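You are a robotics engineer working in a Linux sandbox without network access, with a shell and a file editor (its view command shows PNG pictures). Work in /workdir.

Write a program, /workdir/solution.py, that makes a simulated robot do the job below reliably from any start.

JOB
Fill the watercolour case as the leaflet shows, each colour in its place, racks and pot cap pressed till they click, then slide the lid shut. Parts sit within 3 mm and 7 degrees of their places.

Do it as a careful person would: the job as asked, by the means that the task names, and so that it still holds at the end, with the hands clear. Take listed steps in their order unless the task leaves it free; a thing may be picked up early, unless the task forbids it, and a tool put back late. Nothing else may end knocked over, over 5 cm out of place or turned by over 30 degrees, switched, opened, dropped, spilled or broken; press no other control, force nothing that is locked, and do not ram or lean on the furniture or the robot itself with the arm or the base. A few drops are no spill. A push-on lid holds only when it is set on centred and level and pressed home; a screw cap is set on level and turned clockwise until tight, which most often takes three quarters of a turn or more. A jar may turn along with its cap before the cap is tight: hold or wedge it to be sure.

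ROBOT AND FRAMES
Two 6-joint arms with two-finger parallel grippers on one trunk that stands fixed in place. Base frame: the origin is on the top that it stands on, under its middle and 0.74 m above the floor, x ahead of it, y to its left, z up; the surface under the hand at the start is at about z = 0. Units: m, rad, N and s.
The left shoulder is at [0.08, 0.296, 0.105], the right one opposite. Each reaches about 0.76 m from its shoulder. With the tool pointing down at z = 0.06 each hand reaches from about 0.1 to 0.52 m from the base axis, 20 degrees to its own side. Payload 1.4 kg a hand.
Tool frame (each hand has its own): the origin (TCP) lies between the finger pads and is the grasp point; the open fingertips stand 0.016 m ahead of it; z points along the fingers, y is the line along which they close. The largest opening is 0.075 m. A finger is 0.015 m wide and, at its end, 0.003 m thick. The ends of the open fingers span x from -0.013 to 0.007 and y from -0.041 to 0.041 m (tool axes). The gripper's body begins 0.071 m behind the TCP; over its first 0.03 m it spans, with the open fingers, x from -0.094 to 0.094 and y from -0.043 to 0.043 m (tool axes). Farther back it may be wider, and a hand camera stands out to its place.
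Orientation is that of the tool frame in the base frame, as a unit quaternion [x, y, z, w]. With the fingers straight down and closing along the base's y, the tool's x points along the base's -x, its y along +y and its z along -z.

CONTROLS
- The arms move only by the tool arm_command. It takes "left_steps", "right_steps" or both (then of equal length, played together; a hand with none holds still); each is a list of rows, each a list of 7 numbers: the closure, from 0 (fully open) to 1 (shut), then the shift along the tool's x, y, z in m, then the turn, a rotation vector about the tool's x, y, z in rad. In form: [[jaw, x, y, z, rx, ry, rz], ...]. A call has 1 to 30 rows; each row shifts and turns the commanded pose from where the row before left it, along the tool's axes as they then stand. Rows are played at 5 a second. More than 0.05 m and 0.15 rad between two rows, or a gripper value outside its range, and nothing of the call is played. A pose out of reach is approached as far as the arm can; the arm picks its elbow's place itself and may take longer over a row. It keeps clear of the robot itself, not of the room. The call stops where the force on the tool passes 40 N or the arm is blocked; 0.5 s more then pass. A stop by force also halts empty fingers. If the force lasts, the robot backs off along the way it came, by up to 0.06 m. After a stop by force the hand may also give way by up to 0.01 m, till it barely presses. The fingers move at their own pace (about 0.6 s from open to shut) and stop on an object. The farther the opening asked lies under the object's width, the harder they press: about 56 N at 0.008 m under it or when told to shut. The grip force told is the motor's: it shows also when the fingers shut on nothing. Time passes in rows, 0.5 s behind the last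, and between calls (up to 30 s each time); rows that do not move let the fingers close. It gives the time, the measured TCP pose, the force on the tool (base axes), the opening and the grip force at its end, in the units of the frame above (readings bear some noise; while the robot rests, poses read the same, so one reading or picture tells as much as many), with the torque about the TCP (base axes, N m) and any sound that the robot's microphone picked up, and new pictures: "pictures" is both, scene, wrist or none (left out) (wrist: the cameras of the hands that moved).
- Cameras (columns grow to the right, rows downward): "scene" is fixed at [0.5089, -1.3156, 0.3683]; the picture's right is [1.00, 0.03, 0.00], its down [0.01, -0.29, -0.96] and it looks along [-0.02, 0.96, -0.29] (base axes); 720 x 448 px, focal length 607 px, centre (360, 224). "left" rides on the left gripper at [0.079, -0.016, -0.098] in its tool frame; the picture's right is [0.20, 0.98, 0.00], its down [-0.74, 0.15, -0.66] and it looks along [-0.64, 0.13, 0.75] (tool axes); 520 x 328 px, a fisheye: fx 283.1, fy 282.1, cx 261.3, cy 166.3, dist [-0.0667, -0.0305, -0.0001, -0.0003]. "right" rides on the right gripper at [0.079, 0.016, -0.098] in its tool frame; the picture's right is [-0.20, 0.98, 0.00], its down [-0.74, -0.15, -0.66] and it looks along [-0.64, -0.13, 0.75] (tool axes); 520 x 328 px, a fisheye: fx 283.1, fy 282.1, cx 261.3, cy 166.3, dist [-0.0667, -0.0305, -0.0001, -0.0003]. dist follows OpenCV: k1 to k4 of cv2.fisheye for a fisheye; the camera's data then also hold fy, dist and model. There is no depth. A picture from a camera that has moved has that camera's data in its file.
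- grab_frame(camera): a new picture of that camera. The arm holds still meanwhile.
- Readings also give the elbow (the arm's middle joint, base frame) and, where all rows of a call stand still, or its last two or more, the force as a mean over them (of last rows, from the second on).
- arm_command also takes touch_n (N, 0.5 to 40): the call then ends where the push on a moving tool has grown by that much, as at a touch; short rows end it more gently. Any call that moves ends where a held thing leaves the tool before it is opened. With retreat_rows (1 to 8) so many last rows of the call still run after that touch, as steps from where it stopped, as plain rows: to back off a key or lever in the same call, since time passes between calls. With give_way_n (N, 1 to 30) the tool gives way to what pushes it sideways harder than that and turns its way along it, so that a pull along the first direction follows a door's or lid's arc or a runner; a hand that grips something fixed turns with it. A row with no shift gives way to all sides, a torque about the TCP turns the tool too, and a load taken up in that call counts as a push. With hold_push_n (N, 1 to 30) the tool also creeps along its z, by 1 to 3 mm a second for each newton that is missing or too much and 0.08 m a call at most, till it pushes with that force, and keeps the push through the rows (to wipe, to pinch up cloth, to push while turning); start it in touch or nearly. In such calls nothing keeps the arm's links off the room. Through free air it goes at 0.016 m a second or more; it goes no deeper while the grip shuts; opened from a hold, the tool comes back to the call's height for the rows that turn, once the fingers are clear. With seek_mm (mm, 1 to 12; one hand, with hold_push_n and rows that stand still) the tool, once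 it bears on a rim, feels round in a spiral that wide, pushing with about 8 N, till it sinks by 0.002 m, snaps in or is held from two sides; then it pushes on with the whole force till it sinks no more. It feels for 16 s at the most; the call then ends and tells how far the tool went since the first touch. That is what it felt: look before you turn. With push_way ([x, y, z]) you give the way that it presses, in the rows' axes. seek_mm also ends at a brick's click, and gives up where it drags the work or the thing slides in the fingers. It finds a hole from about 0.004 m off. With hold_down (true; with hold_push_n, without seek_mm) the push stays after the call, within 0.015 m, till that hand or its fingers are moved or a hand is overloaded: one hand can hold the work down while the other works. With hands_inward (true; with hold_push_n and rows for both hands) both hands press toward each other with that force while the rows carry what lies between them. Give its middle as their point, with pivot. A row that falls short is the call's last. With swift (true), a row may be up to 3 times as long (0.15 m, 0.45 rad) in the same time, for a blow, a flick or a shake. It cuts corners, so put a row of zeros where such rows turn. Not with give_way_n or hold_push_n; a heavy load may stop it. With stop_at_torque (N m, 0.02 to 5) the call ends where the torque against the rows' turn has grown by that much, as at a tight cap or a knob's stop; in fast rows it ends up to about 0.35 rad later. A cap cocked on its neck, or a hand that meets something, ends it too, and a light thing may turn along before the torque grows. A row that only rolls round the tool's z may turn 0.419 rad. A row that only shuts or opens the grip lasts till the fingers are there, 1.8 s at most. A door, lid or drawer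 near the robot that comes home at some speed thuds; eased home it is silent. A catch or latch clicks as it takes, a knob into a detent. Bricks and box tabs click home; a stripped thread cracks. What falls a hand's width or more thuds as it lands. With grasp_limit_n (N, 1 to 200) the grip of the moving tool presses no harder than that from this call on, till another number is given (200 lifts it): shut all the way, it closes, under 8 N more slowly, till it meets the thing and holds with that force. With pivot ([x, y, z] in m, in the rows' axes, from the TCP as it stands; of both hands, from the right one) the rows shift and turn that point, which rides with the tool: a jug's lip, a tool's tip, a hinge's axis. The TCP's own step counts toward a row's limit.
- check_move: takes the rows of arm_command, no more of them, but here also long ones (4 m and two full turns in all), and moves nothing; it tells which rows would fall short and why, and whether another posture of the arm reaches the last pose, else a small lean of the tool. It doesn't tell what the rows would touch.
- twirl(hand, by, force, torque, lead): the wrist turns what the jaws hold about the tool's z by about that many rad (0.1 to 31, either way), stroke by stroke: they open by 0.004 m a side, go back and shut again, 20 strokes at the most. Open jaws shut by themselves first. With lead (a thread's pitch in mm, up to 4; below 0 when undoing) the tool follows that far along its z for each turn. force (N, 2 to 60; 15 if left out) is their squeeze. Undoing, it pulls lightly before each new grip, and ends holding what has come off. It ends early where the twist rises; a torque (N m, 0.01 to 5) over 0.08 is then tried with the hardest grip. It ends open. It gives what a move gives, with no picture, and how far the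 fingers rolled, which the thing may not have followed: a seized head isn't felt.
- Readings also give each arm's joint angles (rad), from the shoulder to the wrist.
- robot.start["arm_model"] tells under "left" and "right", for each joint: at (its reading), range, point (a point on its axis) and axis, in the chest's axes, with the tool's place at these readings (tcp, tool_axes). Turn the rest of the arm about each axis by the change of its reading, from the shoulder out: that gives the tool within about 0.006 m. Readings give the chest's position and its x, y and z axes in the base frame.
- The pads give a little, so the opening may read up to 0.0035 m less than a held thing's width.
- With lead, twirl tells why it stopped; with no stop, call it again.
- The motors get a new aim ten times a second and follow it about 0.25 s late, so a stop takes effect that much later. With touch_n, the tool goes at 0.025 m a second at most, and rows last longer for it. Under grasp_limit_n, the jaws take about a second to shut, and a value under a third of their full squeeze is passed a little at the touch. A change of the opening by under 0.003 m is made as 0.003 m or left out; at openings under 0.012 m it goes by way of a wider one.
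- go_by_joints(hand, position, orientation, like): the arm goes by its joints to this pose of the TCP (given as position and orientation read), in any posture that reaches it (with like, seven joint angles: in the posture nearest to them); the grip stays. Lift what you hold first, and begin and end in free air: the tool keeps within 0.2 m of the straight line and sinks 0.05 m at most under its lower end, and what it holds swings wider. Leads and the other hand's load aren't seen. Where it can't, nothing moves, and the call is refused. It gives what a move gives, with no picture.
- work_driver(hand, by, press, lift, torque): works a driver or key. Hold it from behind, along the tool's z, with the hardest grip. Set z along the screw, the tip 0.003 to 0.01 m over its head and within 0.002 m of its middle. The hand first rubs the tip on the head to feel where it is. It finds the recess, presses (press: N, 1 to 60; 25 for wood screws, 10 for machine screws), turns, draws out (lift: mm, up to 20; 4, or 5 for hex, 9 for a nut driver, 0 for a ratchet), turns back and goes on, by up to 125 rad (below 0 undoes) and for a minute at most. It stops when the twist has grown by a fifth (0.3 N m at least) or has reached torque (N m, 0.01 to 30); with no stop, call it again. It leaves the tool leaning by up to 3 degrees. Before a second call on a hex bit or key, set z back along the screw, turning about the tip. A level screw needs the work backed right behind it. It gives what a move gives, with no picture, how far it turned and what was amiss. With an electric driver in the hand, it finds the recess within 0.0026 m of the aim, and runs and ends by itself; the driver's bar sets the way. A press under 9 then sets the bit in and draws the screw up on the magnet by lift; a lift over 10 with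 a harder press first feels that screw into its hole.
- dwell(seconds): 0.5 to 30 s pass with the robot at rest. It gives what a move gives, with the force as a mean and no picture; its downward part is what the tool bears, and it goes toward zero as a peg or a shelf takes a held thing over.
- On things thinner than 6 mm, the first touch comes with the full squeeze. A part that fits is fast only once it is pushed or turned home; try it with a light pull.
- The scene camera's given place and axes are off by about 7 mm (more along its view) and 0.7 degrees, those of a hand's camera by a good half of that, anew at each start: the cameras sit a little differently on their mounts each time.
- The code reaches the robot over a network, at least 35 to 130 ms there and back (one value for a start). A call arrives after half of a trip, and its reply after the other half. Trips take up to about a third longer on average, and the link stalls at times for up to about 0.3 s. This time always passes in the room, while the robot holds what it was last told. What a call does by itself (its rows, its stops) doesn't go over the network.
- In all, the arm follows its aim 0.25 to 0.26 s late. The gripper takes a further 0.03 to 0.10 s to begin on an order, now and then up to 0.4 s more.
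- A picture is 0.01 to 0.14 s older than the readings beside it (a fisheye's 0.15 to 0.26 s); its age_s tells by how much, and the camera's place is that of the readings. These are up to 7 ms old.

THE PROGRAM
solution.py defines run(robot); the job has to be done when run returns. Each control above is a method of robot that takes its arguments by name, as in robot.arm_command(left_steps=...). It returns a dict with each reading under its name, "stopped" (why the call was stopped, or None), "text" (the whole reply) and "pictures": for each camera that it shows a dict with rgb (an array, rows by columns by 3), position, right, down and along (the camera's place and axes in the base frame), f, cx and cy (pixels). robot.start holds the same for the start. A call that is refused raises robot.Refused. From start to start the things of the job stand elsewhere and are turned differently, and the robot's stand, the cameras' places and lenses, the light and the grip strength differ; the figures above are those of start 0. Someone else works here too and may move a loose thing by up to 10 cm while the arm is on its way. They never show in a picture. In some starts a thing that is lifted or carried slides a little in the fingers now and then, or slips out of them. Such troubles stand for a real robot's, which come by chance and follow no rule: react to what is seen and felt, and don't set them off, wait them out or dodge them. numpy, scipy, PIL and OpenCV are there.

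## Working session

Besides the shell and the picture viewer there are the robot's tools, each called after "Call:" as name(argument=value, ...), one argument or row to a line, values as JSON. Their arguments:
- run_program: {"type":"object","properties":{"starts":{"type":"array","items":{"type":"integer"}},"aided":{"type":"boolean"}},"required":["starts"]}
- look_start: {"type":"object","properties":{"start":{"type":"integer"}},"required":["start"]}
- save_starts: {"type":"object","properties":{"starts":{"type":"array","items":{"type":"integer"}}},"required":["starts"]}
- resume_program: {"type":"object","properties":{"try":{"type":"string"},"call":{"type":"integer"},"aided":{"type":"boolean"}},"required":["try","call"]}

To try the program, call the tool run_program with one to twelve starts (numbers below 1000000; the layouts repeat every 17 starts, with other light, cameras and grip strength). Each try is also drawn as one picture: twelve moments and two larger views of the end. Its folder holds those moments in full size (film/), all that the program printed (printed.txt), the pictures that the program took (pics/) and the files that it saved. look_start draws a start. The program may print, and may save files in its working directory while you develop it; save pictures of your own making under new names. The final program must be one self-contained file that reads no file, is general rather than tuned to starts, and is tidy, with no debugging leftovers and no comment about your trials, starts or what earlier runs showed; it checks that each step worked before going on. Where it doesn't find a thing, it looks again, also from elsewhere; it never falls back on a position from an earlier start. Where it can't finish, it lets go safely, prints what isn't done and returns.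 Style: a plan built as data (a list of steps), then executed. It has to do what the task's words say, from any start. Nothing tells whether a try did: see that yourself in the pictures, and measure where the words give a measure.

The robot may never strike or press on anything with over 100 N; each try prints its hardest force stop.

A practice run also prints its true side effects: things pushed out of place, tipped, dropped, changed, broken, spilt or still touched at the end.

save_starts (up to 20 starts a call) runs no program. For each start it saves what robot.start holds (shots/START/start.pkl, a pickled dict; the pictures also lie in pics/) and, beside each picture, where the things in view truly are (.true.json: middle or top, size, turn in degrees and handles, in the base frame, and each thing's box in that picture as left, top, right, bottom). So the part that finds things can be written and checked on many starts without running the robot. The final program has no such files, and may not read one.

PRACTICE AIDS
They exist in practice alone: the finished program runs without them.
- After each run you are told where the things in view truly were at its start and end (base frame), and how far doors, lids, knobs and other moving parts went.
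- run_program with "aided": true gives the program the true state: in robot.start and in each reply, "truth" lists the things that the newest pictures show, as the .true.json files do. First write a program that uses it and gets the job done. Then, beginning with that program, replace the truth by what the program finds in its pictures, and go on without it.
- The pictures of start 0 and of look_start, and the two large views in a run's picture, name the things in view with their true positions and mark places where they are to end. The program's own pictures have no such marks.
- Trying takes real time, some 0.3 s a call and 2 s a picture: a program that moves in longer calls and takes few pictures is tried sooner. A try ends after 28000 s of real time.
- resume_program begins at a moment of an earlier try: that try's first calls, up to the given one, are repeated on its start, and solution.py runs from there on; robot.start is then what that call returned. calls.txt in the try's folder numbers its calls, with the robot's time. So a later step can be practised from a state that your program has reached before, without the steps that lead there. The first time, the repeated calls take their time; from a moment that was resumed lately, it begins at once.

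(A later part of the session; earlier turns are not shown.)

```bash
cd /workdir && sed -n 152,305p src/b_vision.py
```

```text
# The case in mm: x runs to its open end, y to the row of warm colours.
CASE_LENGTH, CASE_WIDTH, CASE_HEIGHT = 128, 75, 51
INNER_LENGTH, INNER_WIDTH, SILL, FLOOR, DECK, DECK_EDGE = 120, 65, 41.6, 13, 18.4, 44
GROOVE = (42.7, 47.2)
POT_SEAT, WELL_SEATS = (83, 27.8), ((64, -30.1), (102, -30.1))
RACK_SEATS = ((-41.7, 26), (-41.7, -26))
CASE_WALLS = [((-CASE_LENGTH, INNER_WIDTH, 0), (CASE_LENGTH, CASE_WIDTH, CASE_HEIGHT)),
              ((-CASE_LENGTH, -CASE_WIDTH, 0), (CASE_LENGTH, -INNER_WIDTH, CASE_HEIGHT)),
              ((-CASE_LENGTH, -CASE_WIDTH, 0), (-INNER_LENGTH, CASE_WIDTH, CASE_HEIGHT)),
              ((INNER_LENGTH, -CASE_WIDTH, 0), (CASE_LENGTH, CASE_WIDTH, SILL)),
              ((-CASE_LENGTH, -CASE_WIDTH, 0), (CASE_LENGTH, CASE_WIDTH, FLOOR)),
              ((DECK_EDGE, -CASE_WIDTH, 0), (CASE_LENGTH, CASE_WIDTH, DECK))]
BOARD_SIZE, BOARD_HEIGHT = (156.4, 132), 6
LEAFLET_WIDTH, LEAFLET_TOP = 211.5, (146, 266)


def case_outline(eye, up=UP):
    wire = silhouette(CASE_LENGTH, CASE_WIDTH, 0, CASE_HEIGHT, eye, WARM, 5)
    sill = (wire[:, 0] > MM * (CASE_LENGTH - 0.1)) & (np.abs(wire[:, 1]) < MM * INNER_WIDTH) & (wire[:, 2] > 0)
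    wire[sill, 2] = MM * SILL
    return wire[~behind(wire[:, :3], eye, CASE_WALLS)]


def case_edges():
    a, b, top, x, y = CASE_LENGTH, CASE_WIDTH, CASE_HEIGHT, INNER_LENGTH, INNER_WIDTH
    lines = [((a, b, top), (-a, b, top)), ((-a, b, top), (-a, -b, top)), ((-a, -b, top), (a, -b, top)),
             ((a, -y, SILL), (a, y, SILL)), ((x, -y, SILL), (x, y, SILL))]
    floor = [((DECK_EDGE, y, FLOOR), (-x, y, FLOOR)), ((-x, y, FLOOR), (-x, -y, FLOOR)),
             ((-x, -y, FLOOR), (DECK_EDGE, -y, FLOOR)), ((DECK_EDGE, -y, DECK), (x, -y, DECK)),
             ((x, -y, DECK), (x, y, DECK)), ((x, y, DECK), (DECK_EDGE, y, DECK))]
    return np.vstack([edge(*line) for line in lines] + [edge(*line, BRIGHT) for line in floor]
                     + [loop(rectangle(a, b, 0), DARK, 6)])


CASE_EDGES = case_edges()
CASE_MOUTH = loop(rectangle(INNER_LENGTH, INNER_WIDTH, CASE_HEIGHT)[::-1], ANY)
CASE_MOUTH = CASE_MOUTH[CASE_MOUTH[:, 0] < MM * (INNER_LENGTH - 0.1)]


def case_wire(eye, up=UP):
    seats = [ring(19.5, DECK, DARK, *POT_SEAT)] + [ring(16.5, DECK, DARK, *seat) for seat in WELL_SEATS]
    mouth = CASE_MOUTH.copy()
    inside = facing(mouth, eye)     # there the groove's lower edge shows better than the rim
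    mouth[inside, 2], mouth[inside, 6] = MM * GROOVE[0], DARK
    wire = np.vstack([CASE_EDGES, mouth] + seats)
    return wire[~behind(wire[:, :3], eye, CASE_WALLS)]


def board_outline(eye, up=UP):
    return silhouette(*BOARD_SIZE, 0, BOARD_HEIGHT, eye, COOL, 6)


def board_wire(eye, up=UP):
    wire = silhouette(*BOARD_SIZE, 0, BOARD_HEIGHT, eye, DARK, 5)
    wire[wire[:, 2] > 0, 6] = ANY
    return wire


def leaflet_corners():
    (back, top), half = LEAFLET_TOP, LEAFLET_WIDTH
    return np.array([[0, half, 0], [0, -half, 0], [back, -half, top], [back, half, top]], float)


def leaflet_wire(eye, up=UP):
    return loop(leaflet_corners(), BRIGHT, 8)


PAN_BODY, PAINT = (10, 15, 10.5), (9.5, 14.5, 12.7)


def pan_wire(eye, up=UP):
    """The paint's outline and the edges of the white body, whichever way up the pan lies."""
    wires = []
    if eye[2] > MM * PAINT[2] + 0.15 * norm(eye):
        wires.append(silhouette(*PAINT[:2], PAN_BODY[2], PAINT[2], eye, PAINTED, 2.2))
    half = np.array(PAN_BODY) / (1, 1, 2)
    middle = half * UP
    shown = {(axis, sign): sign * (eye[axis] / MM - middle[axis]) > half[axis] + 0.06 * norm(eye) / MM
             for axis in range(3) for sign in (1, -1)}
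    for (axis, sign), visible in shown.items():
        if not visible or (axis, sign) == (2, 1):
            continue
        normal, u = sign * np.eye(3)[axis], np.eye(3)[(axis + 1) % 3]
        for out in (u, np.cross(normal, u), -u, -np.cross(normal, u)):
            other = (int(np.argmax(np.abs(out))), int(round(out.sum())))
            along, spot = np.cross(normal, out) * half, middle + (normal + out) * half
            if normal @ up > 0.7:
                wires.append(edge(spot - along, spot + along, BRIGHT, 2.2))
                if other == (2, 1) and not wires[0][0, 6] == PAINTED:
                    spot = (normal + UP) * PAINT
                    wires.append(edge(spot - 0.9 * along, spot + 0.9 * along, ANY, 2.2))
            elif not shown[other] and other != (2, 1):
                wires.append(edge(spot - along, spot + along, ANY, 3))
    return np.vstack(wires)


RACK, CELL, CELL_PITCH, CELL_FLOOR = (61.5, 18.5, 10), (10.6, 15.6), 24, 2


def rack_top():
    cells = [loop(rectangle(*CELL, RACK[2], CELL_PITCH * i)[::-1], BRIGHT, 3.5) for i in range(-2, 3)]
    return np.vstack([loop(rectangle(*RACK), BRIGHT, 3)] + cells)


RACK_TOP = rack_top()


def rack_wire(eye, up=UP):
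    return RACK_TOP


WELL, POT, CAP = (16.2, 17), (18.8, 24), (20.7, 10)
WELL_MOUTH = 13.6


def cylinder_wire(radius, height, eye, top, bottom=ANY):
    """The outline of a cylinder; top and bottom are the looks of its ends when they face the eye."""
    wires = []
    for z, look, sign in ((height, top, 1), (0, bottom, -1)):
        end = ring(radius, z, look, count=44) * (1, 1, 1, sign, sign, 1, 1)
        if sign * (eye[2] - MM * z) < 0.1 * norm(eye):
            end = ring(radius, z, ANY)
            end = end[facing(end, eye)]
        wires.append(end)
    if norm(eye[:2]) > 2.5 * MM * radius:
        for sign in (1, -1):
            angle = np.arctan2(eye[1], eye[0]) + sign * np.arccos(MM * radius / norm(eye[:2]))
            x, y = radius * np.cos(angle), radius * np.sin(angle)
            wires.append(edge((x, y, 0), (x, y, height), ANY, 3.5))
    return np.vstack(wires)


def well_wire(eye, up=UP):
    mouth = ring(WELL_MOUTH, WELL[1], BRIGHT) * (1, 1, 1, -1, -1, -1, 1)
    return np.vstack([cylinder_wire(*WELL, eye, BRIGHT, BRIGHT)] + [mouth] * bool(eye[2] > 0.3 * norm(eye)))


def pot_wire(eye, up=UP):
    return cylinder_wire(*POT, eye, ANY)


def cap_wire(eye, up=UP):
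    return cylinder_wire(*CAP, eye, PAINTED, PAINTED)


BRUSH_RADIUS, BRUSH_BUTT, BRUSH_NECK, BRUSH_FERRULE, BRUSH_TIP = 4.5, -80, 41, 64.5, 80


def brush_wire(eye, up=UP):
    """The outline of the handle, ferrule and hair; the origin lies on the axis, x runs to the tip."""
    side = BRUSH_RADIUS * unit(np.cross(eye, (1, 0, 0)))
    top = BRUSH_RADIUS * unit(eye * (0, 1, 1))
```

```bash
cd /workdir && cat src/c_scene.py src/e_calibration.py src/f_parts.py
```

```text
# ---------------------------------------------------------------- large things by their colour
# The bench frame lies about mid-way along the leaflet's foot, with x pointing to the wall behind it.

BOARD_PLACES = [shift(-0.185, 0.3), shift(-0.185, -0.3)]


def grey_gain(rgb, usable):
    """Gains that make the commonest greyish colour of a picture, the table's, neutral."""
    pixels = cv2.blur(rgb.astype(np.float32), (3, 3))[usable] + 4
    pixels = pixels[(pixels.min(1) > 45) & (pixels.max(1) < 235)]
    chroma = np.log(pixels[:, ::2] / pixels[:, 1:2])
    middle = np.array([-0.05, -0.03])
    for width in (0.2, 0.12, 0.06, 0.06):
        middle = np.average(chroma, 0, np.exp(-0.5 * (norm(chroma - middle) / width) ** 2) + 1e-9)
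    return np.exp([-middle[0], 0, -middle[1]])


def worth(view, points):
    """From 0 to 1, how good a look a view has at points."""
    rays = view.eye - points
    return view.sees(view.project(points)) * ramp(norm(rays), 0.6, 0.25) * ramp(unit(rays)[..., 2], 0.4, 0.95) ** 2


def best_place(score_of, T, xs, ys, degrees):
    """Of the shifts and turns of T, the pose that scores best, and its score."""
    poses = T @ flat(*combinations(xs, ys, np.multiply(degrees, DEG)))
    scores = np.concatenate([score_of(poses[first:first + 4000]) for first in range(0, len(poses), 4000)])
    return poses[scores.argmax()], scores.max()


def around(reach, step):
    return np.linspace(-reach, reach, 2 * int(np.ceil(reach / step - 1e-6)) + 1)


def sweep(view, wire_of, T, reach, turn, size):
    """Of the level shifts up to reach and the turns up to turn degrees of a thing this size, the one on most edges."""
    wire = wire_of(apply(inv(T), view.eye), T[2, :3])
    wire = wire[::1 + len(wire) // 200]
    ahead, behind_it = (view.project(apply(T, wire[:, :3] + way * wire[:, 3:6])) for way in (1e-4, -1e-4))
    across = 2 * unit(ahead - behind_it)[:, ::-1] * (1, -1)
    sign, base = (wire[:, 6] == BRIGHT) * 1.0 - (wire[:, 6] == DARK), pose(T[:3, 3])

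    def contrast(poses):
        pixels = view.project(apply(poses @ inv(base) @ T, wire[:, :3]))
        rise = sample(view.tone, pixels + across) - sample(view.tone, pixels - across)
        rise = np.where(sign, sign * rise.mean(-1), norm(rise) / np.sqrt(3)).clip(0)
        return np.where(view.sees(pixels), rise / (rise + 0.6), 0.2).sum(-1)

    best, _ = best_place(contrast, base, around(reach, 0.0012), around(reach, 0.0012), around(turn, 0.0015 / size / DEG))
    return best @ inv(base) @ T


def quad_marks(corners):
    """Points inside and just outside a flat four-cornered thing, with weights that tell them apart."""
    a, b, _, d = corners
    marks = np.linspace(0.08, 0.92, 6)
    spots = [(u, v, 1 / 36) for u in marks for v in marks]
    spots += [(*p, -1 / 24) for m in marks for e in (-0.1, 1.1) for p in ((m, e), (e, m))]
    return MM * np.array([a + u * (b - a) + v * (d - a) for u, v, _ in spots]), np.array(spots)[:, 2]


def find_bench(view):
    """The bench's pose from the scene camera, by the white leaflet and the two blue boards before it."""
    grey = view.tone.mean(2)
    paper = cv2.morphologyEx(grey, cv2.MORPH_CLOSE, np.ones((15, 15), np.uint8))
    paper = ramp(paper, *np.percentile(grey, (70, 98))) * ramp(cv2.blur(paper - grey, (21, 21)), -0.6, 0.6)
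    blue = ramp(-warmth(view.tone), 0.12, 0.3)
    paper, blue = (cv2.GaussianBlur(np.float32(image) - 0.3, (0, 0), 2.5) for image in (paper, blue))
    patterns = [(paper, np.eye(4), *quad_marks(leaflet_corners()))]
    patterns += [(blue, place, *quad_marks(rectangle(*BOARD_SIZE, BOARD_HEIGHT))) for place in BOARD_PLACES]

    def match(poses):
        total = 0
        for image, place, points, weights in patterns:
            pixels = view.project(apply(poses @ place, points))
            total = total + (sample(image, pixels) * view.sees(pixels)) @ weights
        return total

    T, _ = best_place(match, shift(0.5), around(0.39, 0.03), around(0.69, 0.03), around(90, 5))
    T, score = best_place(match, T, around(0.03, 0.005), around(0.03, 0.005), around(4, 1))
    return T if score > 0.7 else None


def find_leaflet(views, T):
    """The leaflet's pose, from its white border in close pictures; None if that doesn't show."""
    corners = leaflet_corners()
    wire = loop(corners, BRIGHT, 14)
    inward = 0.004 * np.cross(unit(np.cross(corners[1] - corners[0], corners[3] - corners[0])), wire[:, 3:6])

    def contrast(poses):
        total = 0
        for view in views:
            inner, outer = (view.project(apply(poses, wire[:, :3] + way)) for way in (inward, -inward))
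            white, beside = sample(view.tone, inner), sample(view.tone, outer)
            rise = ramp(white.min(-1) - beside.max(-1), 0.3, 1.5) * ramp(np.abs(warmth(beside)), 0.3, 0.2)
            total = total + (rise * view.sees(inner) * view.sees(outer)).sum(-1)
        return total

    T, _ = best_place(contrast, T, around(0.06, 0.004), 0, around(7, 1))
    T, _ = best_place(contrast, T, 0, around(0.18, 0.003), 0)
    T, score = best_place(contrast, T, around(0.004, 0.002), around(0.004, 0.002), around(1, 0.5))
    return T if score > 40 else None


def blobs(views, mask_of, bench, height, step, trim):
    """Patches that a mask marks at a height over the bench: each one's pose, half length and half width."""
    x, y = np.meshgrid(np.arange(-0.6, 0.1, step), np.arange(-0.6, 0.6, step))
    points = apply(bench, np.dstack([x, y, 0 * x + height]))
    weights = [worth(view, points) ** 2 for view in views]
    marked = sum(weight * mask_of(sample(view.tone, view.project(points))) for view, weight in zip(views, weights))
    marked = np.uint8(marked > 0.4 * sum(weights) + 1e-4)
    for how, size in ((cv2.MORPH_CLOSE, 3), (cv2.MORPH_OPEN, trim)):
        marked = cv2.morphologyEx(marked, how, np.ones((size, size)))
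    for blob in cv2.findContours(marked, cv2.RETR_EXTERNAL, cv2.CHAIN_APPROX_SIMPLE)[0]:
        (u, v), sides, degrees = cv2.minAreaRect(blob)
        T = bench @ flat(x[0, 0] + u * step, y[0, 0] + v * step, (degrees + 90 * (sides[0] < sides[1])) * DEG)
        yield T, max(sides) * step / 2, min(sides) * step / 2


def find_case(views, bench):
    """About where the wooden case stands, maybe end for end; None if it doesn't show."""
    for T, length, width in blobs(views, lambda tone: ramp(warmth(tone), 0.15, 0.35), bench, MM * CASE_HEIGHT / 2, 0.006, 5):
        if abs(length - MM * CASE_LENGTH) < 0.03 > abs(width - MM * CASE_WIDTH):
            return T
    return None


# ---------------------------------------------------------------- calibration

JOINT_NOISE = 0.001 * np.array([2, 2, 2, 3, 3, 3])
FIT_NOISE = np.diag([0.0003] * 3 + [0.0015] * 3) ** 2


@dataclass(eq=False)
class Landmark:
    """A thing that stands level on the table."""
    T: np.ndarray
    outline: object
    wire: object
    doubt: tuple = (0.04, 0.04, 0.1)


def both_parts(turn):
    """A turn applied to the shift and to the rotation of a nudge."""
    return np.kron(np.eye(2), turn[:3, :3])


class Calibration:
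    """Least squares for the arms' errors and the landmarks' places from fits in many pictures."""

    def __init__(self, arms):
        self.arms, self.landmarks, self.guesses, self.sightings = arms, [], [], {}
        self.doubt = np.tile(ERROR_DOUBT, len(arms))
        self.covariance = np.diag(self.doubt ** 2)

    def add(self, landmark):
        self.landmarks.append(landmark)
        self.guesses.append(landmark.T)
        self.doubt = np.r_[self.doubt, landmark.doubt]
        self.covariance = block_diag(self.covariance, np.diag(np.square(landmark.doubt)))
        return landmark

    def model(self, view, landmark):
        """Where a landmark (None: the tool) should be, how the unknowns nudge it in the picture, and the noise."""
        T = view.tool if landmark is None else landmark.T
        J, noise = np.zeros((6, len(self.doubt))), FIT_NOISE
        own = J[:, len(ERROR_DOUBT) * self.arms.index(view.arm):]
        camera = pose(view.eye, view.tool[:3, :3])
        own[:, MOUNT] = -np.c_[np.vstack([camera[:3, :3], np.zeros((3, 3))]), twists([camera] * 3, range(3), T[:3, 3])]
        if landmark is not None:
            joints = jacobian(view.arm.root, view.motor, T[:3, 3])
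            own[:, OFFSETS], own[:, SAG] = -joints, -joints[:, 1:4] * levers(view.motor)
            first = len(ERROR_DOUBT) * len(self.arms) + 3 * self.landmarks.index(landmark)
            J[:, first:first + 3] = np.eye(6)[:, [0, 1, 5]]
            noise = noise + (joints * JOINT_NOISE ** 2) @ joints.T
        return T, J, noise

    def sight(self, view, landmark, coarse=False):
        """Fit a landmark (None: the fingers) in a picture, as far from its place as the doubt allows."""
        T, J, noise = self.model(view, landmark)
        spread = J @ self.covariance @ J.T + noise
        pixels = view.focal[0] * np.sqrt(np.trace(spread[:3, :3])) / norm(T[:3, 3] - view.eye)
        reaches = [r for r in (40, 24, 14, 8) if r < 3 * pixels] + [5, 3, 2]
        if landmark is None:
            found = fit(view, lambda eye, up: finger_wire(view.gap, eye), T, 4 * spread, reaches, blocked=view.off_lens)
        elif coarse:
            found = fit(view, landmark.outline, T, 4 * spread, reaches[:-1])
        else:
            found = fit(view, landmark.wire, T, 4 * spread, reaches)
        self.sightings.pop((view, landmark), None)
        if found.count >= 25 and found.score > 0.4:
            turn = both_parts(view.T)
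            self.sightings[view, landmark] = inv(view.T) @ found.T, turn.T @ found.info @ turn * (0.01 if coarse else 0.1)
        return found

    def solve(self, rounds=4):
        for _ in range(rounds):
            moved = [between(guess, landmark.T)[[0, 1, 5]] for guess, landmark in zip(self.guesses, self.landmarks)]
            H = np.diag(self.doubt ** -2)
            g = -H @ np.concatenate([arm.errors for arm in self.arms] + moved)
            self.misfits = {}
            for (view, landmark), (seen, info) in self.sightings.items():
                view.arm.locate(view)
                T, J, noise = self.model(view, landmark)
                turn = both_parts(view.T)
                info = turn @ info @ turn.T
                weight, miss = np.linalg.solve(np.eye(6) + info @ noise, info), between(T, view.T @ seen)
                doubt = J @ self.covariance @ J.T
                misfit = self.misfits[view, landmark] = miss @ np.linalg.solve(np.eye(6) + weight @ doubt, weight) @ miss
                weight /= 1 + (misfit / 20) ** 2
                H, g = H + J.T @ weight @ J, g + J.T @ weight @ miss
            self.covariance = np.linalg.inv(H)
            steps = np.split(self.covariance @ g, np.cumsum([len(ERROR_DOUBT)] * len(self.arms) + [3] * len(self.landmarks)))
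            for arm, step in zip(self.arms, steps):
                arm.errors = arm.errors + step
            for landmark, step in zip(self.landmarks, steps[len(self.arms):]):
                landmark.T = nudge(landmark.T, np.r_[step[:2], 0, 0, 0, step[2]])


# ---------------------------------------------------------------- the parts and how to find them

# Tones on a scale on which the table has TABLE_TONE.
TABLE_TONE, WHITE = 12, {None: (15.5, 15.3, 15.5)}
PAINTS = {"yellow": (17.3, 16, 8.1), "orange": (17.1, 12.1, 7.2), "red": (14.7, 8.2, 8.4), "pink": (17.1, 13, 15),
          "purple": (11.5, 8.9, 13.2), "blue": (8, 9.8, 15.4), "teal": (7.8, 13.8, 14.5), "green": (8.6, 13.1, 8.3),
          "brown": (11.4, 9.4, 8.1), "black": (8.6, 8.5, 8.5)}
TOP_TONES = {"rack": (13.9, 13.8, 14.1), "well": (13.2, 13.1, 13.2), "pot": (11.9, 12, 12.3),
             "cap": (7.5, 9.6, 13.8), "brush": (13, 8.3, 8.5)}


def unlike(tone, colour):
    """The squared distance of a tone from a colour, in units of what shade and glare do to it."""
    seen, wanted = np.log(tone), np.log(colour)
    light = seen.mean(-1) - wanted.mean()
    hue = wanted - wanted.mean()
    off = seen - wanted - light[..., None]
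    paler = off @ unit(hue)
    return (light / 0.13) ** 2 + (paler / (0.03 + 0.22 * norm(hue))) ** 2 + (norm(off) ** 2 - paler ** 2) / 0.035 ** 2


def upright(x, y, z):
    return (-x, -y, 0), (x, y, z)


class Kind:
    """A sort of part: its wire, its boxes in mm, the turns that leave it the same and the ways it can lie."""

    def __init__(self, name, count, wire, boxes, symmetry, turns=(), patch=None, propped=0):
        self.name, self.count, self.wire, self.boxes, self.symmetry = name, count, wire, boxes, symmetry
        self.patch = patch          # where its paint shows, in mm: half length, half width, height
        self.propped = propped      # how high over the board it is laid out
        self.round = len(symmetry) > 2 and symmetry[1, 2, 2] == 1
        low, high = MM * np.array(boxes[0])
        self.middle, self.half = (low + high) / 2, (high - low) / 2
        self.corners = MM * np.vstack([box_corners(*box) for box in boxes])
        self.surface = np.c_[(*combinations(*(np.linspace(a, b, np.clip(int((b - a) / 0.001), 2, 45)) for a, b in zip(low, high))),)]
        self.surface = self.surface[box_distance(self.surface, low, high) > -1e-6]
        if self.round:
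            self.surface = self.surface[norm(self.surface[:, :2]) <= high[0]]
        self.rim = ring(high[0] / MM, 0, ANY)[:, :3] if self.round else self.corners
        self.rests = [shift(z=-apply(turn @ pose(-self.middle), self.corners)[:, 2].min()) @ turn @ pose(-self.middle)
                      for turn in (np.eye(4), *turns)]
        radius = self.half.min()
        centres = combinations(*(np.linspace(a + radius, b - radius, 1 + int(np.ceil((b - a - 2 * radius) / 0.03 - 1e-6)))
                                 for a, b in zip(low, high)))
        self.balls = np.c_[(*centres, np.full(len(centres[0]), radius))]


HALF_TURN, ALL_ROUND = np.array([0, np.pi]), np.arange(24) * 15 * DEG
ON_SIDE, ON_END, OVER = rot_y(np.pi / 2), rot_x(np.pi / 2), rot_y(np.pi)
PAN_KIND = Kind("pan", 10, pan_wire, [upright(10, 15, 14)], rot_z(HALF_TURN), (ON_SIDE, ON_END, OVER), (6, 10, 13))
RACK_KIND = Kind("rack", 2, rack_wire, [upright(*RACK)], rot_z(HALF_TURN))
WELL_KIND = Kind("well", 2, well_wire, [upright(16, 16, 17)], rot_z(ALL_ROUND), (ON_SIDE,))
POT_KIND = Kind("pot", 1, pot_wire, [upright(19, 19, 24)], rot_z(ALL_ROUND), (ON_SIDE,))
CAP_KIND = Kind("cap", 1, cap_wire, [upright(CAP[0], *CAP)], rot_z(ALL_ROUND), (), (11, 11, 10))
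BRUSH_KIND = Kind("brush", 1, brush_wire, [((-80, -4.5, -4.5), (80, 4.5, 4.5))], rot_x(ALL_ROUND), (), (35, 1, 3), 7.5)
LID_KIND = Kind("lid", 1, lid_wire, [upright(*LID), upright(*HANDLE)], rot_z(HALF_TURN), propped=7)
KINDS = (LID_KIND, RACK_KIND, BRUSH_KIND, CAP_KIND, WELL_KIND, POT_KIND, PAN_KIND)


@dataclass(eq=False)
class Part:
    kind: Kind
    T: np.ndarray
    score: float = 0.0
    tone: np.ndarray = None
    colour: str = None          # of a pan's paint, once that has been seen
    seat: np.ndarray = None     # its pose in the case, once it is there

    @property
    def middle(self):
        return apply(self.T, self.kind.middle)

    def overlaps(self, other):
        return any(box_distance(apply(inv(a.T), b.middle) - a.kind.middle, -a.kind.half, a.kind.half) < 0.9 * b.kind.half[:2].min()
                   for a, b in ((self, other), (other, self)))


def paint_at(view, kind, T):
    """The tone of a part's paint if it lies at T, or None where that doesn't show."""
    if kind.patch is None:
        return None
    if kind is not BRUSH_KIND and apply(inv(T), view.eye)[2] < MM * kind.patch[2] + 0.2 * norm(view.eye - T[:3, 3]):
        return None
    x, y = combinations(np.linspace(-1, 1, 5), np.linspace(-1, 1, 5))
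    pixels = view.project(apply(T, MM * np.c_[x, y, 1 + 0 * x] * kind.patch))
    shown = view.sees(pixels)
    return np.median(sample(view.tone, pixels[shown]), 0) if shown.sum() > 5 else None


class Mosaic:
    """Several views merged into a plan of the edges that lie at a height over the ground."""
    STEP, WAYS = 0.0015, 12

    def __init__(self, views, ground, low, high, height):
        x, y = np.meshgrid(*(np.arange(a, b, self.STEP) for a, b in zip(low, high)))
        self.points = np.dstack([x, y, ground(np.dstack([x, y, 0 * x]), 0.01) + height])
        edges, self.seen = np.zeros(x.shape + (2,), np.float32), np.zeros(x.shape, np.float32)
        for view in views:
            rows, columns = np.nonzero(worth(view, self.points[::8, ::8]) > 0.01)
            if len(rows) == 0:
                continue
            window = tuple(slice(max(0, 8 * i.min() - 8), 8 * i.max() + 8) for i in (rows, columns))
            weight = cv2.erode(np.float32(worth(view, self.points[window])), np.ones((3, 3)))
            plan = sample(view.tone, view.project(self.points[window]))
            gx, gy = (cv2.Sobel(plan, cv2.CV_32F, *order, scale=1 / 8) for order in ((1, 0), (0, 1)))
            tensor = np.dstack([(gx * gx - gy * gy).mean(2), 2 * (gx * gy).mean(2), (gx * gx + gy * gy).mean(2)])
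            tensor = cv2.GaussianBlur(tensor, (0, 0), 0.9)
            edges[window] += tensor[..., :2] * (weight / (tensor[..., 2] + 0.16 ** 2))[..., None]
            self.seen[window] += weight
        edges /= self.seen[..., None] + 0.01
        angles = 2 * np.pi * np.arange(self.WAYS) / self.WAYS
        self.maps = [np.pad(edges @ np.float32([-np.cos(a), -np.sin(a)]), 100) for a in angles]

    def peaks(self, wire, period):
        """The level poses that best fit a wire seen from above, the best first."""
        wire = wire[np.linspace(0, len(wire) - 1, min(len(wire), 56)).astype(int)]
        height, width = self.seen.shape
        best, turn = np.full((height, width), -1, np.float32), np.zeros((height, width))
        for yaw in np.arange(0, period + 1e-6, np.clip(0.003 / norm(wire[:, :2]).max(), 0.035, 0.17)):
            spots = np.round(apply(rot_z(yaw), wire[:, :3]) / self.STEP).astype(int) + 100
            ways = np.round((np.arctan2(wire[:, 4], wire[:, 3]) + yaw) * self.WAYS / np.pi).astype(int) % self.WAYS
            total = np.zeros((height, width), np.float32)
            for (u, v, _), way in zip(spots, ways):
                total += self.maps[way][v:v + height, u:u + width]
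            turn[total > best] = yaw
            np.maximum(best, total, out=best)
        best /= len(wire)
        rows, columns = np.nonzero((best == cv2.dilate(best, np.ones((9, 9)))) & (best > 0.17))
        found = sorted(zip(best[rows, columns], rows, columns), reverse=True)[:80]
        return [pose(self.points[r, c]) @ rot_z(turn[r, c]) for _, r, c in found]
```

```bash
cd /workdir && cat src/g_room.py src/h_survey.py src/i_find.py
```

```text
# ---------------------------------------------------------------- the room and ways through it

WALL = 0.17
SLATS = [((13, y - 4, 0), (113, y + 4, 14)) for y in (75, -75)]
BRUSH_RESTS = [((a, y - 3, 0), (b, y + 3, top)) for y in (55, -48) for a, b, top in ((-57, -53, 20), (-53, -43, 13.5), (-43, -39, 20))]
FORKS = [((x - 3, -7.5, 0), (x + 3, 7.5, 34)) for x in (-110, 26.5)]
PARKED = np.array([0, -0.75, 2.15, 1.2, 0, 0])
HEADROOM = 0.02


def posture(reach, height, tilt):
    """The angles that hold the tool so far out and up, tilted outward by so many degrees."""
    return inverse(0.105 * UP, shift(reach, 0, height) @ rot_y(-tilt * DEG) @ DOWN)


def lifted(arm, q, height):
    """Angles near q that hold the tool about that much higher."""
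    J = jacobian(arm.root, q, forward(arm.root, q)[:3, 3]) * np.array([1, 1, 1, 0.15, 0.15, 0.15])[:, None]
    return q + J.T @ np.linalg.solve(J @ J.T + 0.0005 * np.eye(6), np.r_[height * UP, 0, 0, 0])


class Room:
    """What is known to stand where, and how clear of it an arm stays."""

    def __init__(self, arms, bench):
        self.arms, self.bench = arms, bench
        self.leaflet, self.leaflet_doubt = bench, (0.035, 0.15)
        self.boards, self.case, self.parts = [], None, []

    def other(self, arm):
        return self.arms[1 - self.arms.index(arm)]

    def look(self, arm):
        return arm.look(np.vstack([MAST_BALLS, arm_balls(arm.root, arm.q)[0], self.other(arm).balls()]))

    def ground(self, points, soft=0.001):
        """The height of the table or board under points."""
        half = MM * np.array(BOARD_SIZE)
        beside = [box_distance(apply(inv(board.T), points)[..., :2], -half, half) for board in self.boards]
        return MM * BOARD_HEIGHT * ramp(np.min(beside, 0), soft, -soft)

    def furniture(self):
        """The boards and the case as boxes: a pose, and a low and a high corner in mm."""
        if self.case is None:
            return [(self.bench, (-600, -750, 0), (0, 750, CASE_HEIGHT))]
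        return ([(board.T, *upright(*BOARD_SIZE, BOARD_HEIGHT)) for board in self.boards]
                + [(self.boards[1].T, *box) for box in SLATS + BRUSH_RESTS]
                + [(self.case.T, *box) for box in CASE_WALLS + FORKS])

    def settled(self, kind, T, grow=0.0):
        """The pose in which a part comes to rest if let down from the level pose T, with its supports grown a little."""
        points = apply(T, kind.surface)
        points = points[points[:, 2] < points[:, 2].min() + 0.0008]
        support = np.zeros(len(points))
        for place, low, high in self.furniture():
            if high[2] != 20 or kind is not BRUSH_KIND:
                over = box_distance(apply(inv(place), points)[:, :2], MM * np.array(low[:2]), MM * np.array(high[:2])) < grow
                support[over] = np.maximum(support[over], MM * high[2])
        middle, slope = apply(T, kind.middle), np.zeros(2)
        for step in (0.07, 0.012, 0.002):
            slopes = slope + step * np.c_[(*combinations(around(6, 1), around(6, 1)),)]
            lifts = (support - points[:, 2] - slopes @ (points - middle)[:, :2].T).max(1)
            best = (lifts + 0.0005 * norm(slopes)).argmin()
            slope = slopes[best]
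        return pose(middle + lifts[best] * UP) @ rot((slope[1], -slope[0], 0)) @ pose(-middle) @ T

    def boxes(self, skip=()):
        return self.furniture() + [(part.T, *box) for part in self.parts if part not in skip for box in part.kind.boxes]

    def low_gap(self, balls, boxes):
        """The gap between balls and the table with these boxes on it, as far as it is small."""
        gaps = balls[..., 2] - balls[..., 3]
        low = gaps < MM * CASE_HEIGHT + 2 * HEADROOM
        near, least = balls[low], gaps[low]
        for T, *corners in boxes if len(near) else ():
            corners = MM * np.array(corners)
            centre, size = apply(T, corners.mean(0)), norm(corners[1] - corners[0]) / 2 + 2 * HEADROOM
            close = norm(near[:, :2] - centre[:2]) - near[:, 3] < size
            gap = box_distance(apply(inv(T), near[close, :3]), *corners) - near[close, 3]
            least[close] = np.minimum(least[close], gap)
        gaps[low] = least
        return gaps.min(-1)

    def high_gap(self, balls):
        """The gap between balls and the leaflet, the wall and the camera mast."""
        x, y, z = np.moveaxis(apply(inv(self.leaflet), balls[..., :3]), -1, 0)
        (back, top), (depth, width) = MM * np.array(LEAFLET_TOP), self.leaflet_doubt
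        leaflet = np.max([(z * back - x * top) / np.hypot(back, top) - depth, np.abs(y) - MM * LEAFLET_WIDTH - width, z - top - depth], 0)
        wall = WALL - apply(inv(self.bench), balls[..., :3])[..., 0]
        return np.minimum((np.minimum(leaflet, wall) - balls[..., 3]).min(-1), ball_gap(balls, MAST_BALLS) - 0.004)

    def clearance(self, arm, q, gap, load=None, boxes=None, planning=False):
        """How clear of everything an arm is at each of the angles q, with load as balls in the tool frame."""
        upper, fore, tool = arm_balls(arm.root, q)
        balls = hand_balls(arm.side, gap) if load is None else np.vstack([load, hand_balls(arm.side, gap)])
        hand = placed(tool, balls)
        whole = np.concatenate([hand[..., ::2, :], hand[..., -1:, :], fore, upper[..., 3:, :]], -2)
        other = self.other(arm)
        other = other.outline(np.r_[other.q[0], PARKED[1:]] if planning else other.q)
        return np.min([self.low_gap(np.concatenate([hand, fore[..., -2:, :]], -2), self.boxes([arm.held]) if boxes is None else boxes),
                       self.high_gap(whole), ball_gap(whole, other) - 0.008,
                       3 * ball_gap(hand, upper), 0.7 * arm.slack(q)], 0)

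    def route(self, arm, goal):
        """Angles that lead to goal with headroom, which is less only near the ends; short steps where it is small."""
        start, random = arm.q, np.random.default_rng(0)
        load = None if arm.held is None else placed(arm.hold, arm.held.kind.balls)
        gap, boxes = max(arm.gap, arm.opening), self.boxes([arm.held])

        def paced(vias):
            path = [start, *vias, goal]
            legs = [np.linspace(a, b, 3 + int(40 * np.abs(a - b) @ (0.7, 0.6, 0.5, 0.3, 0.3, 0.15))) for a, b in zip(path, path[1:])]
            q = np.vstack(legs)
            if arm.slack(q).min() < min(0.01, arm.slack(start)):
                return None
            gaps = self.clearance(arm, q, gap, load, boxes)
            needed = [gaps[end] - 0.002 + 0.03 * np.abs(q - q[end]).max(1) for end in (0, -1)]
            if np.any(gaps < np.minimum(np.min(needed, 0), HEADROOM)):
                return None
            poses = forward(arm.root, q)
            steps = between(poses[:-1], poses[1:])
            lengths = np.max([norm(steps[:, :3]), 0.3 * norm(steps[:, 3:]), 0.3 * np.abs(np.diff(q, axis=0)).max(1)], 0)
            rows = np.r_[0, np.cumsum(lengths / np.clip(0.8 * gaps[1:], 0.01, 0.037))]
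            return np.transpose([np.interp(np.linspace(0, rows[-1], int(rows[-1]) + 2)[1:], rows, angles) for angles in q.T])

        def folded(q, like):
            return np.r_[q[0], like[1:5], q[5]]

        tries = [[]]
        for height in (0.02, 0.045, 0.08, 0.13):
            a, b = lifted(arm, start, height), lifted(arm, goal, height)
            tries += [[a], [b], [a, b]]
        for like in (posture(0.3, 0.17, 8), posture(0.17, 0.16, 5), PARKED):
            for ends in ((start, goal), (lifted(arm, start, 0.06), lifted(arm, goal, 0.06))):
                a, b = (folded(q, like) for q in ends)
                tries += [[ends[0], *vias, ends[1]] for vias in ([a], [b], [a, b])]
        for count in [1] * 30 + [2] * 90:
            yaws = random.uniform(min(start[0], goal[0]) - 0.6, max(start[0], goal[0]) + 0.6, count)
            tries.append([np.r_[yaw, random.choice([PARKED, posture(random.uniform(0.16, 0.4), 0.17, 8)])[1:5],
                                random.choice([start[5], goal[5], random.uniform(-2, 2)])] for yaw in yaws])
        for vias in tries:
            if (path := paced(vias)) is not None:
                return path
        raise Trouble(f"the {arm.name} arm has no free way")

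    def travel(self, arm, goal, **options):
        arm.follow(self.route(arm, goal), **options)

    def park(self, arm):
        """Fold an arm over its base, turned as little as will do."""
        goals = PARKED + np.outer(arm.q[0] + np.array([0, 0.3, -0.3, 0.6, -0.6, 1, -1, 1.5, -1.5]), np.eye(6)[0])
        self.travel(arm, goals[np.argmax(np.minimum(self.clearance(arm, goals, arm.gap), HEADROOM))])


# ---------------------------------------------------------------- looking over the bench

VIEWPOINTS = np.array([posture(*place) + (yaw * DEG, 0, 0, 0, 0, roll * DEG)
                       for place in ((0.16, 0.16, 5), (0.28, 0.17, 8), (0.40, 0.17, 12), (0.48, 0.17, 27), (0.55, 0.15, 38))
                       for yaw in range(-140, 141, 10) for roll in (0, 80, -80)])


def scan(room, arm, points, least, gaps=None):
    """Take pictures until one more would show fewer than least points that need it."""
    choices = VIEWPOINTS[room.clearance(arm, VIEWPOINTS, FULL_GAP) > HEADROOM]
    shown = []
    for arm.probe.T in forward(arm.root, choices) @ arm.mount:
        rays = arm.probe.eye - points
        shown.append(arm.probe.sees(arm.probe.project(points)) * ramp(norm(rays), 0.46, 0.38) * ramp(unit(rays)[:, 2], 0.55, 0.68))
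    need, shown, chosen, views = np.ones(len(points)), np.array(shown), [], []
    while np.minimum(shown, need).sum(1).max() >= least:
        best = np.minimum(shown, need).sum(1).argmax()
        chosen.append(best)
        need, shown[best] = np.maximum(need - 0.75 * shown[best], 0), 0
    while chosen:
        chosen.sort(key=lambda k: np.abs((choices[k] - arm.q) * (2, 1, 1, 1, 1, 0.7)).max())
        arm.opening = gaps[len(views) % len(gaps)] if gaps else arm.opening
        try:
            way = room.route(arm, choices[chosen.pop(0)])
        except Trouble:
            continue
        arm.follow(way, still=2)
        views.append(room.look(arm))
    return views


def bench_points(room):
    """Points all over the part of the table where things may lie."""
    x, y = combinations(np.arange(-0.54, 0.05, 0.03), np.arange(-0.51, 0.52, 0.03))
    points = apply(room.bench, np.c_[x, y, 0.01 + 0 * x])[(x < 0) | (np.abs(y) > 0.22)]
    reach = np.min([norm(points[:, :2] - arm.root[:2]) for arm in room.arms], 0)
    return points[(reach > 0.06) & (reach < 0.8) & (norm(points[:, :2]) > 0.07)]


def showing(views, point, least=0.0):
    """The views that show a point, the best first."""
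    return sorted((view for view in views if worth(view, point) > least), key=lambda view: -worth(view, point))


def calibrate(room, views):
    """Work out the arms' errors and where the boards, the case and the leaflet stand."""
    calibration = Calibration(room.arms)
    room.boards = [calibration.add(Landmark(room.bench @ place, board_outline, board_wire)) for place in BOARD_PLACES]

    def refine(landmarks, *passes):
        for coarse in passes:
            for view in views:
                view.arm.locate(view)
                for landmark in landmarks:
                    calibration.sight(view, landmark, coarse)
            calibration.solve(5)
        for view in views:
            view.arm.locate(view)
            view.arm.mask(view)

    for arm in room.arms:
        own = [view for view in views if view.arm is arm]
        if own:
            arm.gain = grey_gain(np.vstack([view.rgb for view in own]), np.vstack([~view.blocked for view in own]))
        for view in own[:6]:
            arm.locate(view)
            calibration.sight(view, None)
            calibration.solve(1)
    refine([])
    refine(room.boards, True, True)
    T = find_case(views, room.bench)
    if T is None:
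        raise Trouble("the case was not found")
    room.case = calibration.add(Landmark(T, case_outline, case_wire, (0.02, 0.02, 0.1)))
    refine(room.boards + [room.case], True, True)
    room.case.T = calibration.guesses[-1] = open_end(room.case.T, views)
    refine(room.boards + [room.case], False, False)
    T = find_leaflet(views, room.bench)
    if T is not None:
        room.leaflet, room.leaflet_doubt = T, (0.005, 0.005)
    return calibration


def open_end(T, views):
    """Of a pose of the case and the same turned end for end, the one that fits the pictures."""
    def agreement(T):
        fits = [fit(view, case_wire, T, (0.003,) * 3 + (0.01,) * 3) for view in showing(views, T[:3, 3])[:5]]
        return sum(found.score * found.count for found in fits)
    return max(T, T @ rot_z(np.pi), key=agreement)


# ---------------------------------------------------------------- finding the parts

VIEW_NOISE = np.diag([0.001, 0.001, 0.0004, 0.004, 0.004, 0.01]) ** 2
PLAN_HEIGHTS = MM * np.array([11, 15.5, 22, 30])


def top_tone(view, kind, T):
    """The tone of the middle of a part's upper face, on the scale of the ground round it; None if hidden."""
    top = np.abs(T[2, :3]) > 0.7
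    spots = np.c_[(*combinations(*([np.sign(T[2, k])] if top[k] else np.linspace(-0.55, 0.55, 5) for k in range(3))),)]
    middle = kind.middle - (0.02, 0, 0) * np.array(kind is BRUSH_KIND)
    face = view.project(apply(T, middle + spots * kind.half))
    ground = view.project(apply(T, middle) * (1, 1, 0) + ring(38, 0, ANY)[:, :3])
    face, ground = (sample(view.tone, pixels)[view.sees(pixels)] for pixels in (face, ground))
    return TABLE_TONE * np.median(face, 0) / np.median(ground.max(1)) if len(face) > 8 < len(ground) else None


def examine(kind, T, views, spread, reaches=(9, 6, 4, 2.5)):
    """A part as fitted near T in several views, scored by how well they bear it out."""
    doubt, scores, weights, tones = np.diag(np.square(spread)), [], [], []
    for view in views:
        found = fit(view, kind.wire, T, doubt + VIEW_NOISE, reaches, paint_at(view, kind, T))
        share = found.count / len(kind.wire(apply(inv(T), view.eye), T[2, :3]))
        if share < 0.3:
            continue
        scores.append(found.score)
        weights.append(share ** 2 * (0.05 + worth(view, apply(T, kind.middle))))
        tones.append(top_tone(view, kind, found.T))
        if found.score > 0.3:
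            T = nudge(T, doubt @ np.linalg.solve(doubt + VIEW_NOISE, between(T, found.T)))
            doubt = np.linalg.inv(np.linalg.inv(doubt) + np.linalg.solve(np.eye(6) + found.info @ VIEW_NOISE, found.info))
    tones = [tone for tone in tones if tone is not None]
    return Part(kind, T, np.dot(scores, weights) / (sum(weights) + 0.02), np.median(tones, 0) if tones else None)


def best_views(views, kind, T, count=3):
    corners = apply(T, np.vstack([kind.corners[:8], kind.middle]))
    worths = [worth(view, corners).mean() * view.sees(view.project(corners)).mean() ** 2 for view in views]
    return [views[k] for k in np.argsort(worths)[::-1][:count] if worths[k] > 0.15 * max(worths)]


def resting_part(room, kind, T, views):
    """The part that lies at about the level pose T, flat or leaning on an edge."""
    guesses = [room.settled(kind, T, grow) for grow in (0.002, -0.002)]
    views, parts = best_views(views, kind, guesses[0]), []
    for guess in guesses[:1 + (norm(between(*guesses)[3:]) > 0.05)]:
        spread = (0.003, 0.003, 0.0003, 0.008, 0.008, min(0.1, 0.003 / kind.half.max()))
        if kind is LID_KIND or norm(between(T, guess)[3:]) > 0.03:
            spread = np.maximum(spread, (0, 0, 0.0015, 0.04, 0.04, 0))
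        parts.append(examine(kind, guess, views, spread))
    return parts[-1] if parts[-1].score > parts[0].score + 0.04 else parts[0]


def merit(part):
    """A part's score, less for a wrong colour; this also names the paint of a pan."""
    if part.kind is LID_KIND:
        return part.score
    if part.tone is None:
        return part.score - 0.15
    tones = {None: TOP_TONES.get(part.kind.name)}
    if part.kind is PAN_KIND:
        tones = PAINTS if part.T[2, 2] > 0.7 else WHITE
    part.colour = min(tones, key=lambda name: unlike(part.tone, tones[name]))
    return part.score - 0.02 * max(0, unlike(part.tone, tones[part.colour]) - 4)


def candidates(room, views, kind, rest, plan_at):
    """Level poses at which a part may lie one way up, the likeliest first."""
    if kind is BRUSH_KIND:
        def red(tone):
            return ramp(np.log(tone[..., 0] / tone[..., 1:].max(-1)), 0.12, 0.25) * ramp(tone[..., 1] / tone[..., 2], 1.12, 1.06)
        return [T @ rot_z(end) @ shift(-MM * (BRUSH_BUTT + BRUSH_NECK) / 2) @ rest
                for T, length, width in blobs(views, red, room.bench, 0.016, 0.002, 1) if length > 0.04 > 2 * width for end in HALF_TURN]
    wire = kind.wire(apply(inv(rest), 9 * UP), rest[2, :3])
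    wire = np.c_[apply(rest, wire[:, :3]), wire[:, 3:6] @ rest[:3, :3].T]
    plan = plan_at(PLAN_HEIGHTS[np.abs(PLAN_HEIGHTS - np.median(wire[:, 2]) - MM * kind.propped).argmin()])
    standing = abs(rest[2, 2]) > 0.9
    return [level(T) @ rot_z(end) @ rest for T in plan.peaks(wire, 0 if kind.round and standing else np.pi)
            for end in HALF_TURN[:2 - standing]]


def find_parts(room, views, points):
    """Add to the room's parts those missing ones that the views show among the points."""
    plan_at = cache(lambda height: Mosaic(views, room.ground, points[:, :2].min(0), points[:, :2].max(0), height))

    def vacant(part):
        return not any(part.overlaps(other) or part.colour and part.colour == other.colour
                       for other in room.parts if other.kind is not LID_KIND)

    for kind in KINDS:
        def missing():
            return kind.count - sum(part.kind is kind for part in room.parts)

        found = []
        for rest in kind.rests if missing() else ():
            places = [T for T in candidates(room, views, kind, rest, plan_at) if vacant(Part(kind, T))]
            found += [resting_part(room, kind, T, views) for T in places[:2 * missing() + 8]]
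            for part in sorted(found, key=merit, reverse=True):
                least = 0.62 if part.T[2, 2] < 0.7 else 0.5 if rest is kind.rests[-1] else 0.57
                if missing() and merit(part) > least and vacant(part):
                    room.parts.append(part)
            if not missing():
                break
```

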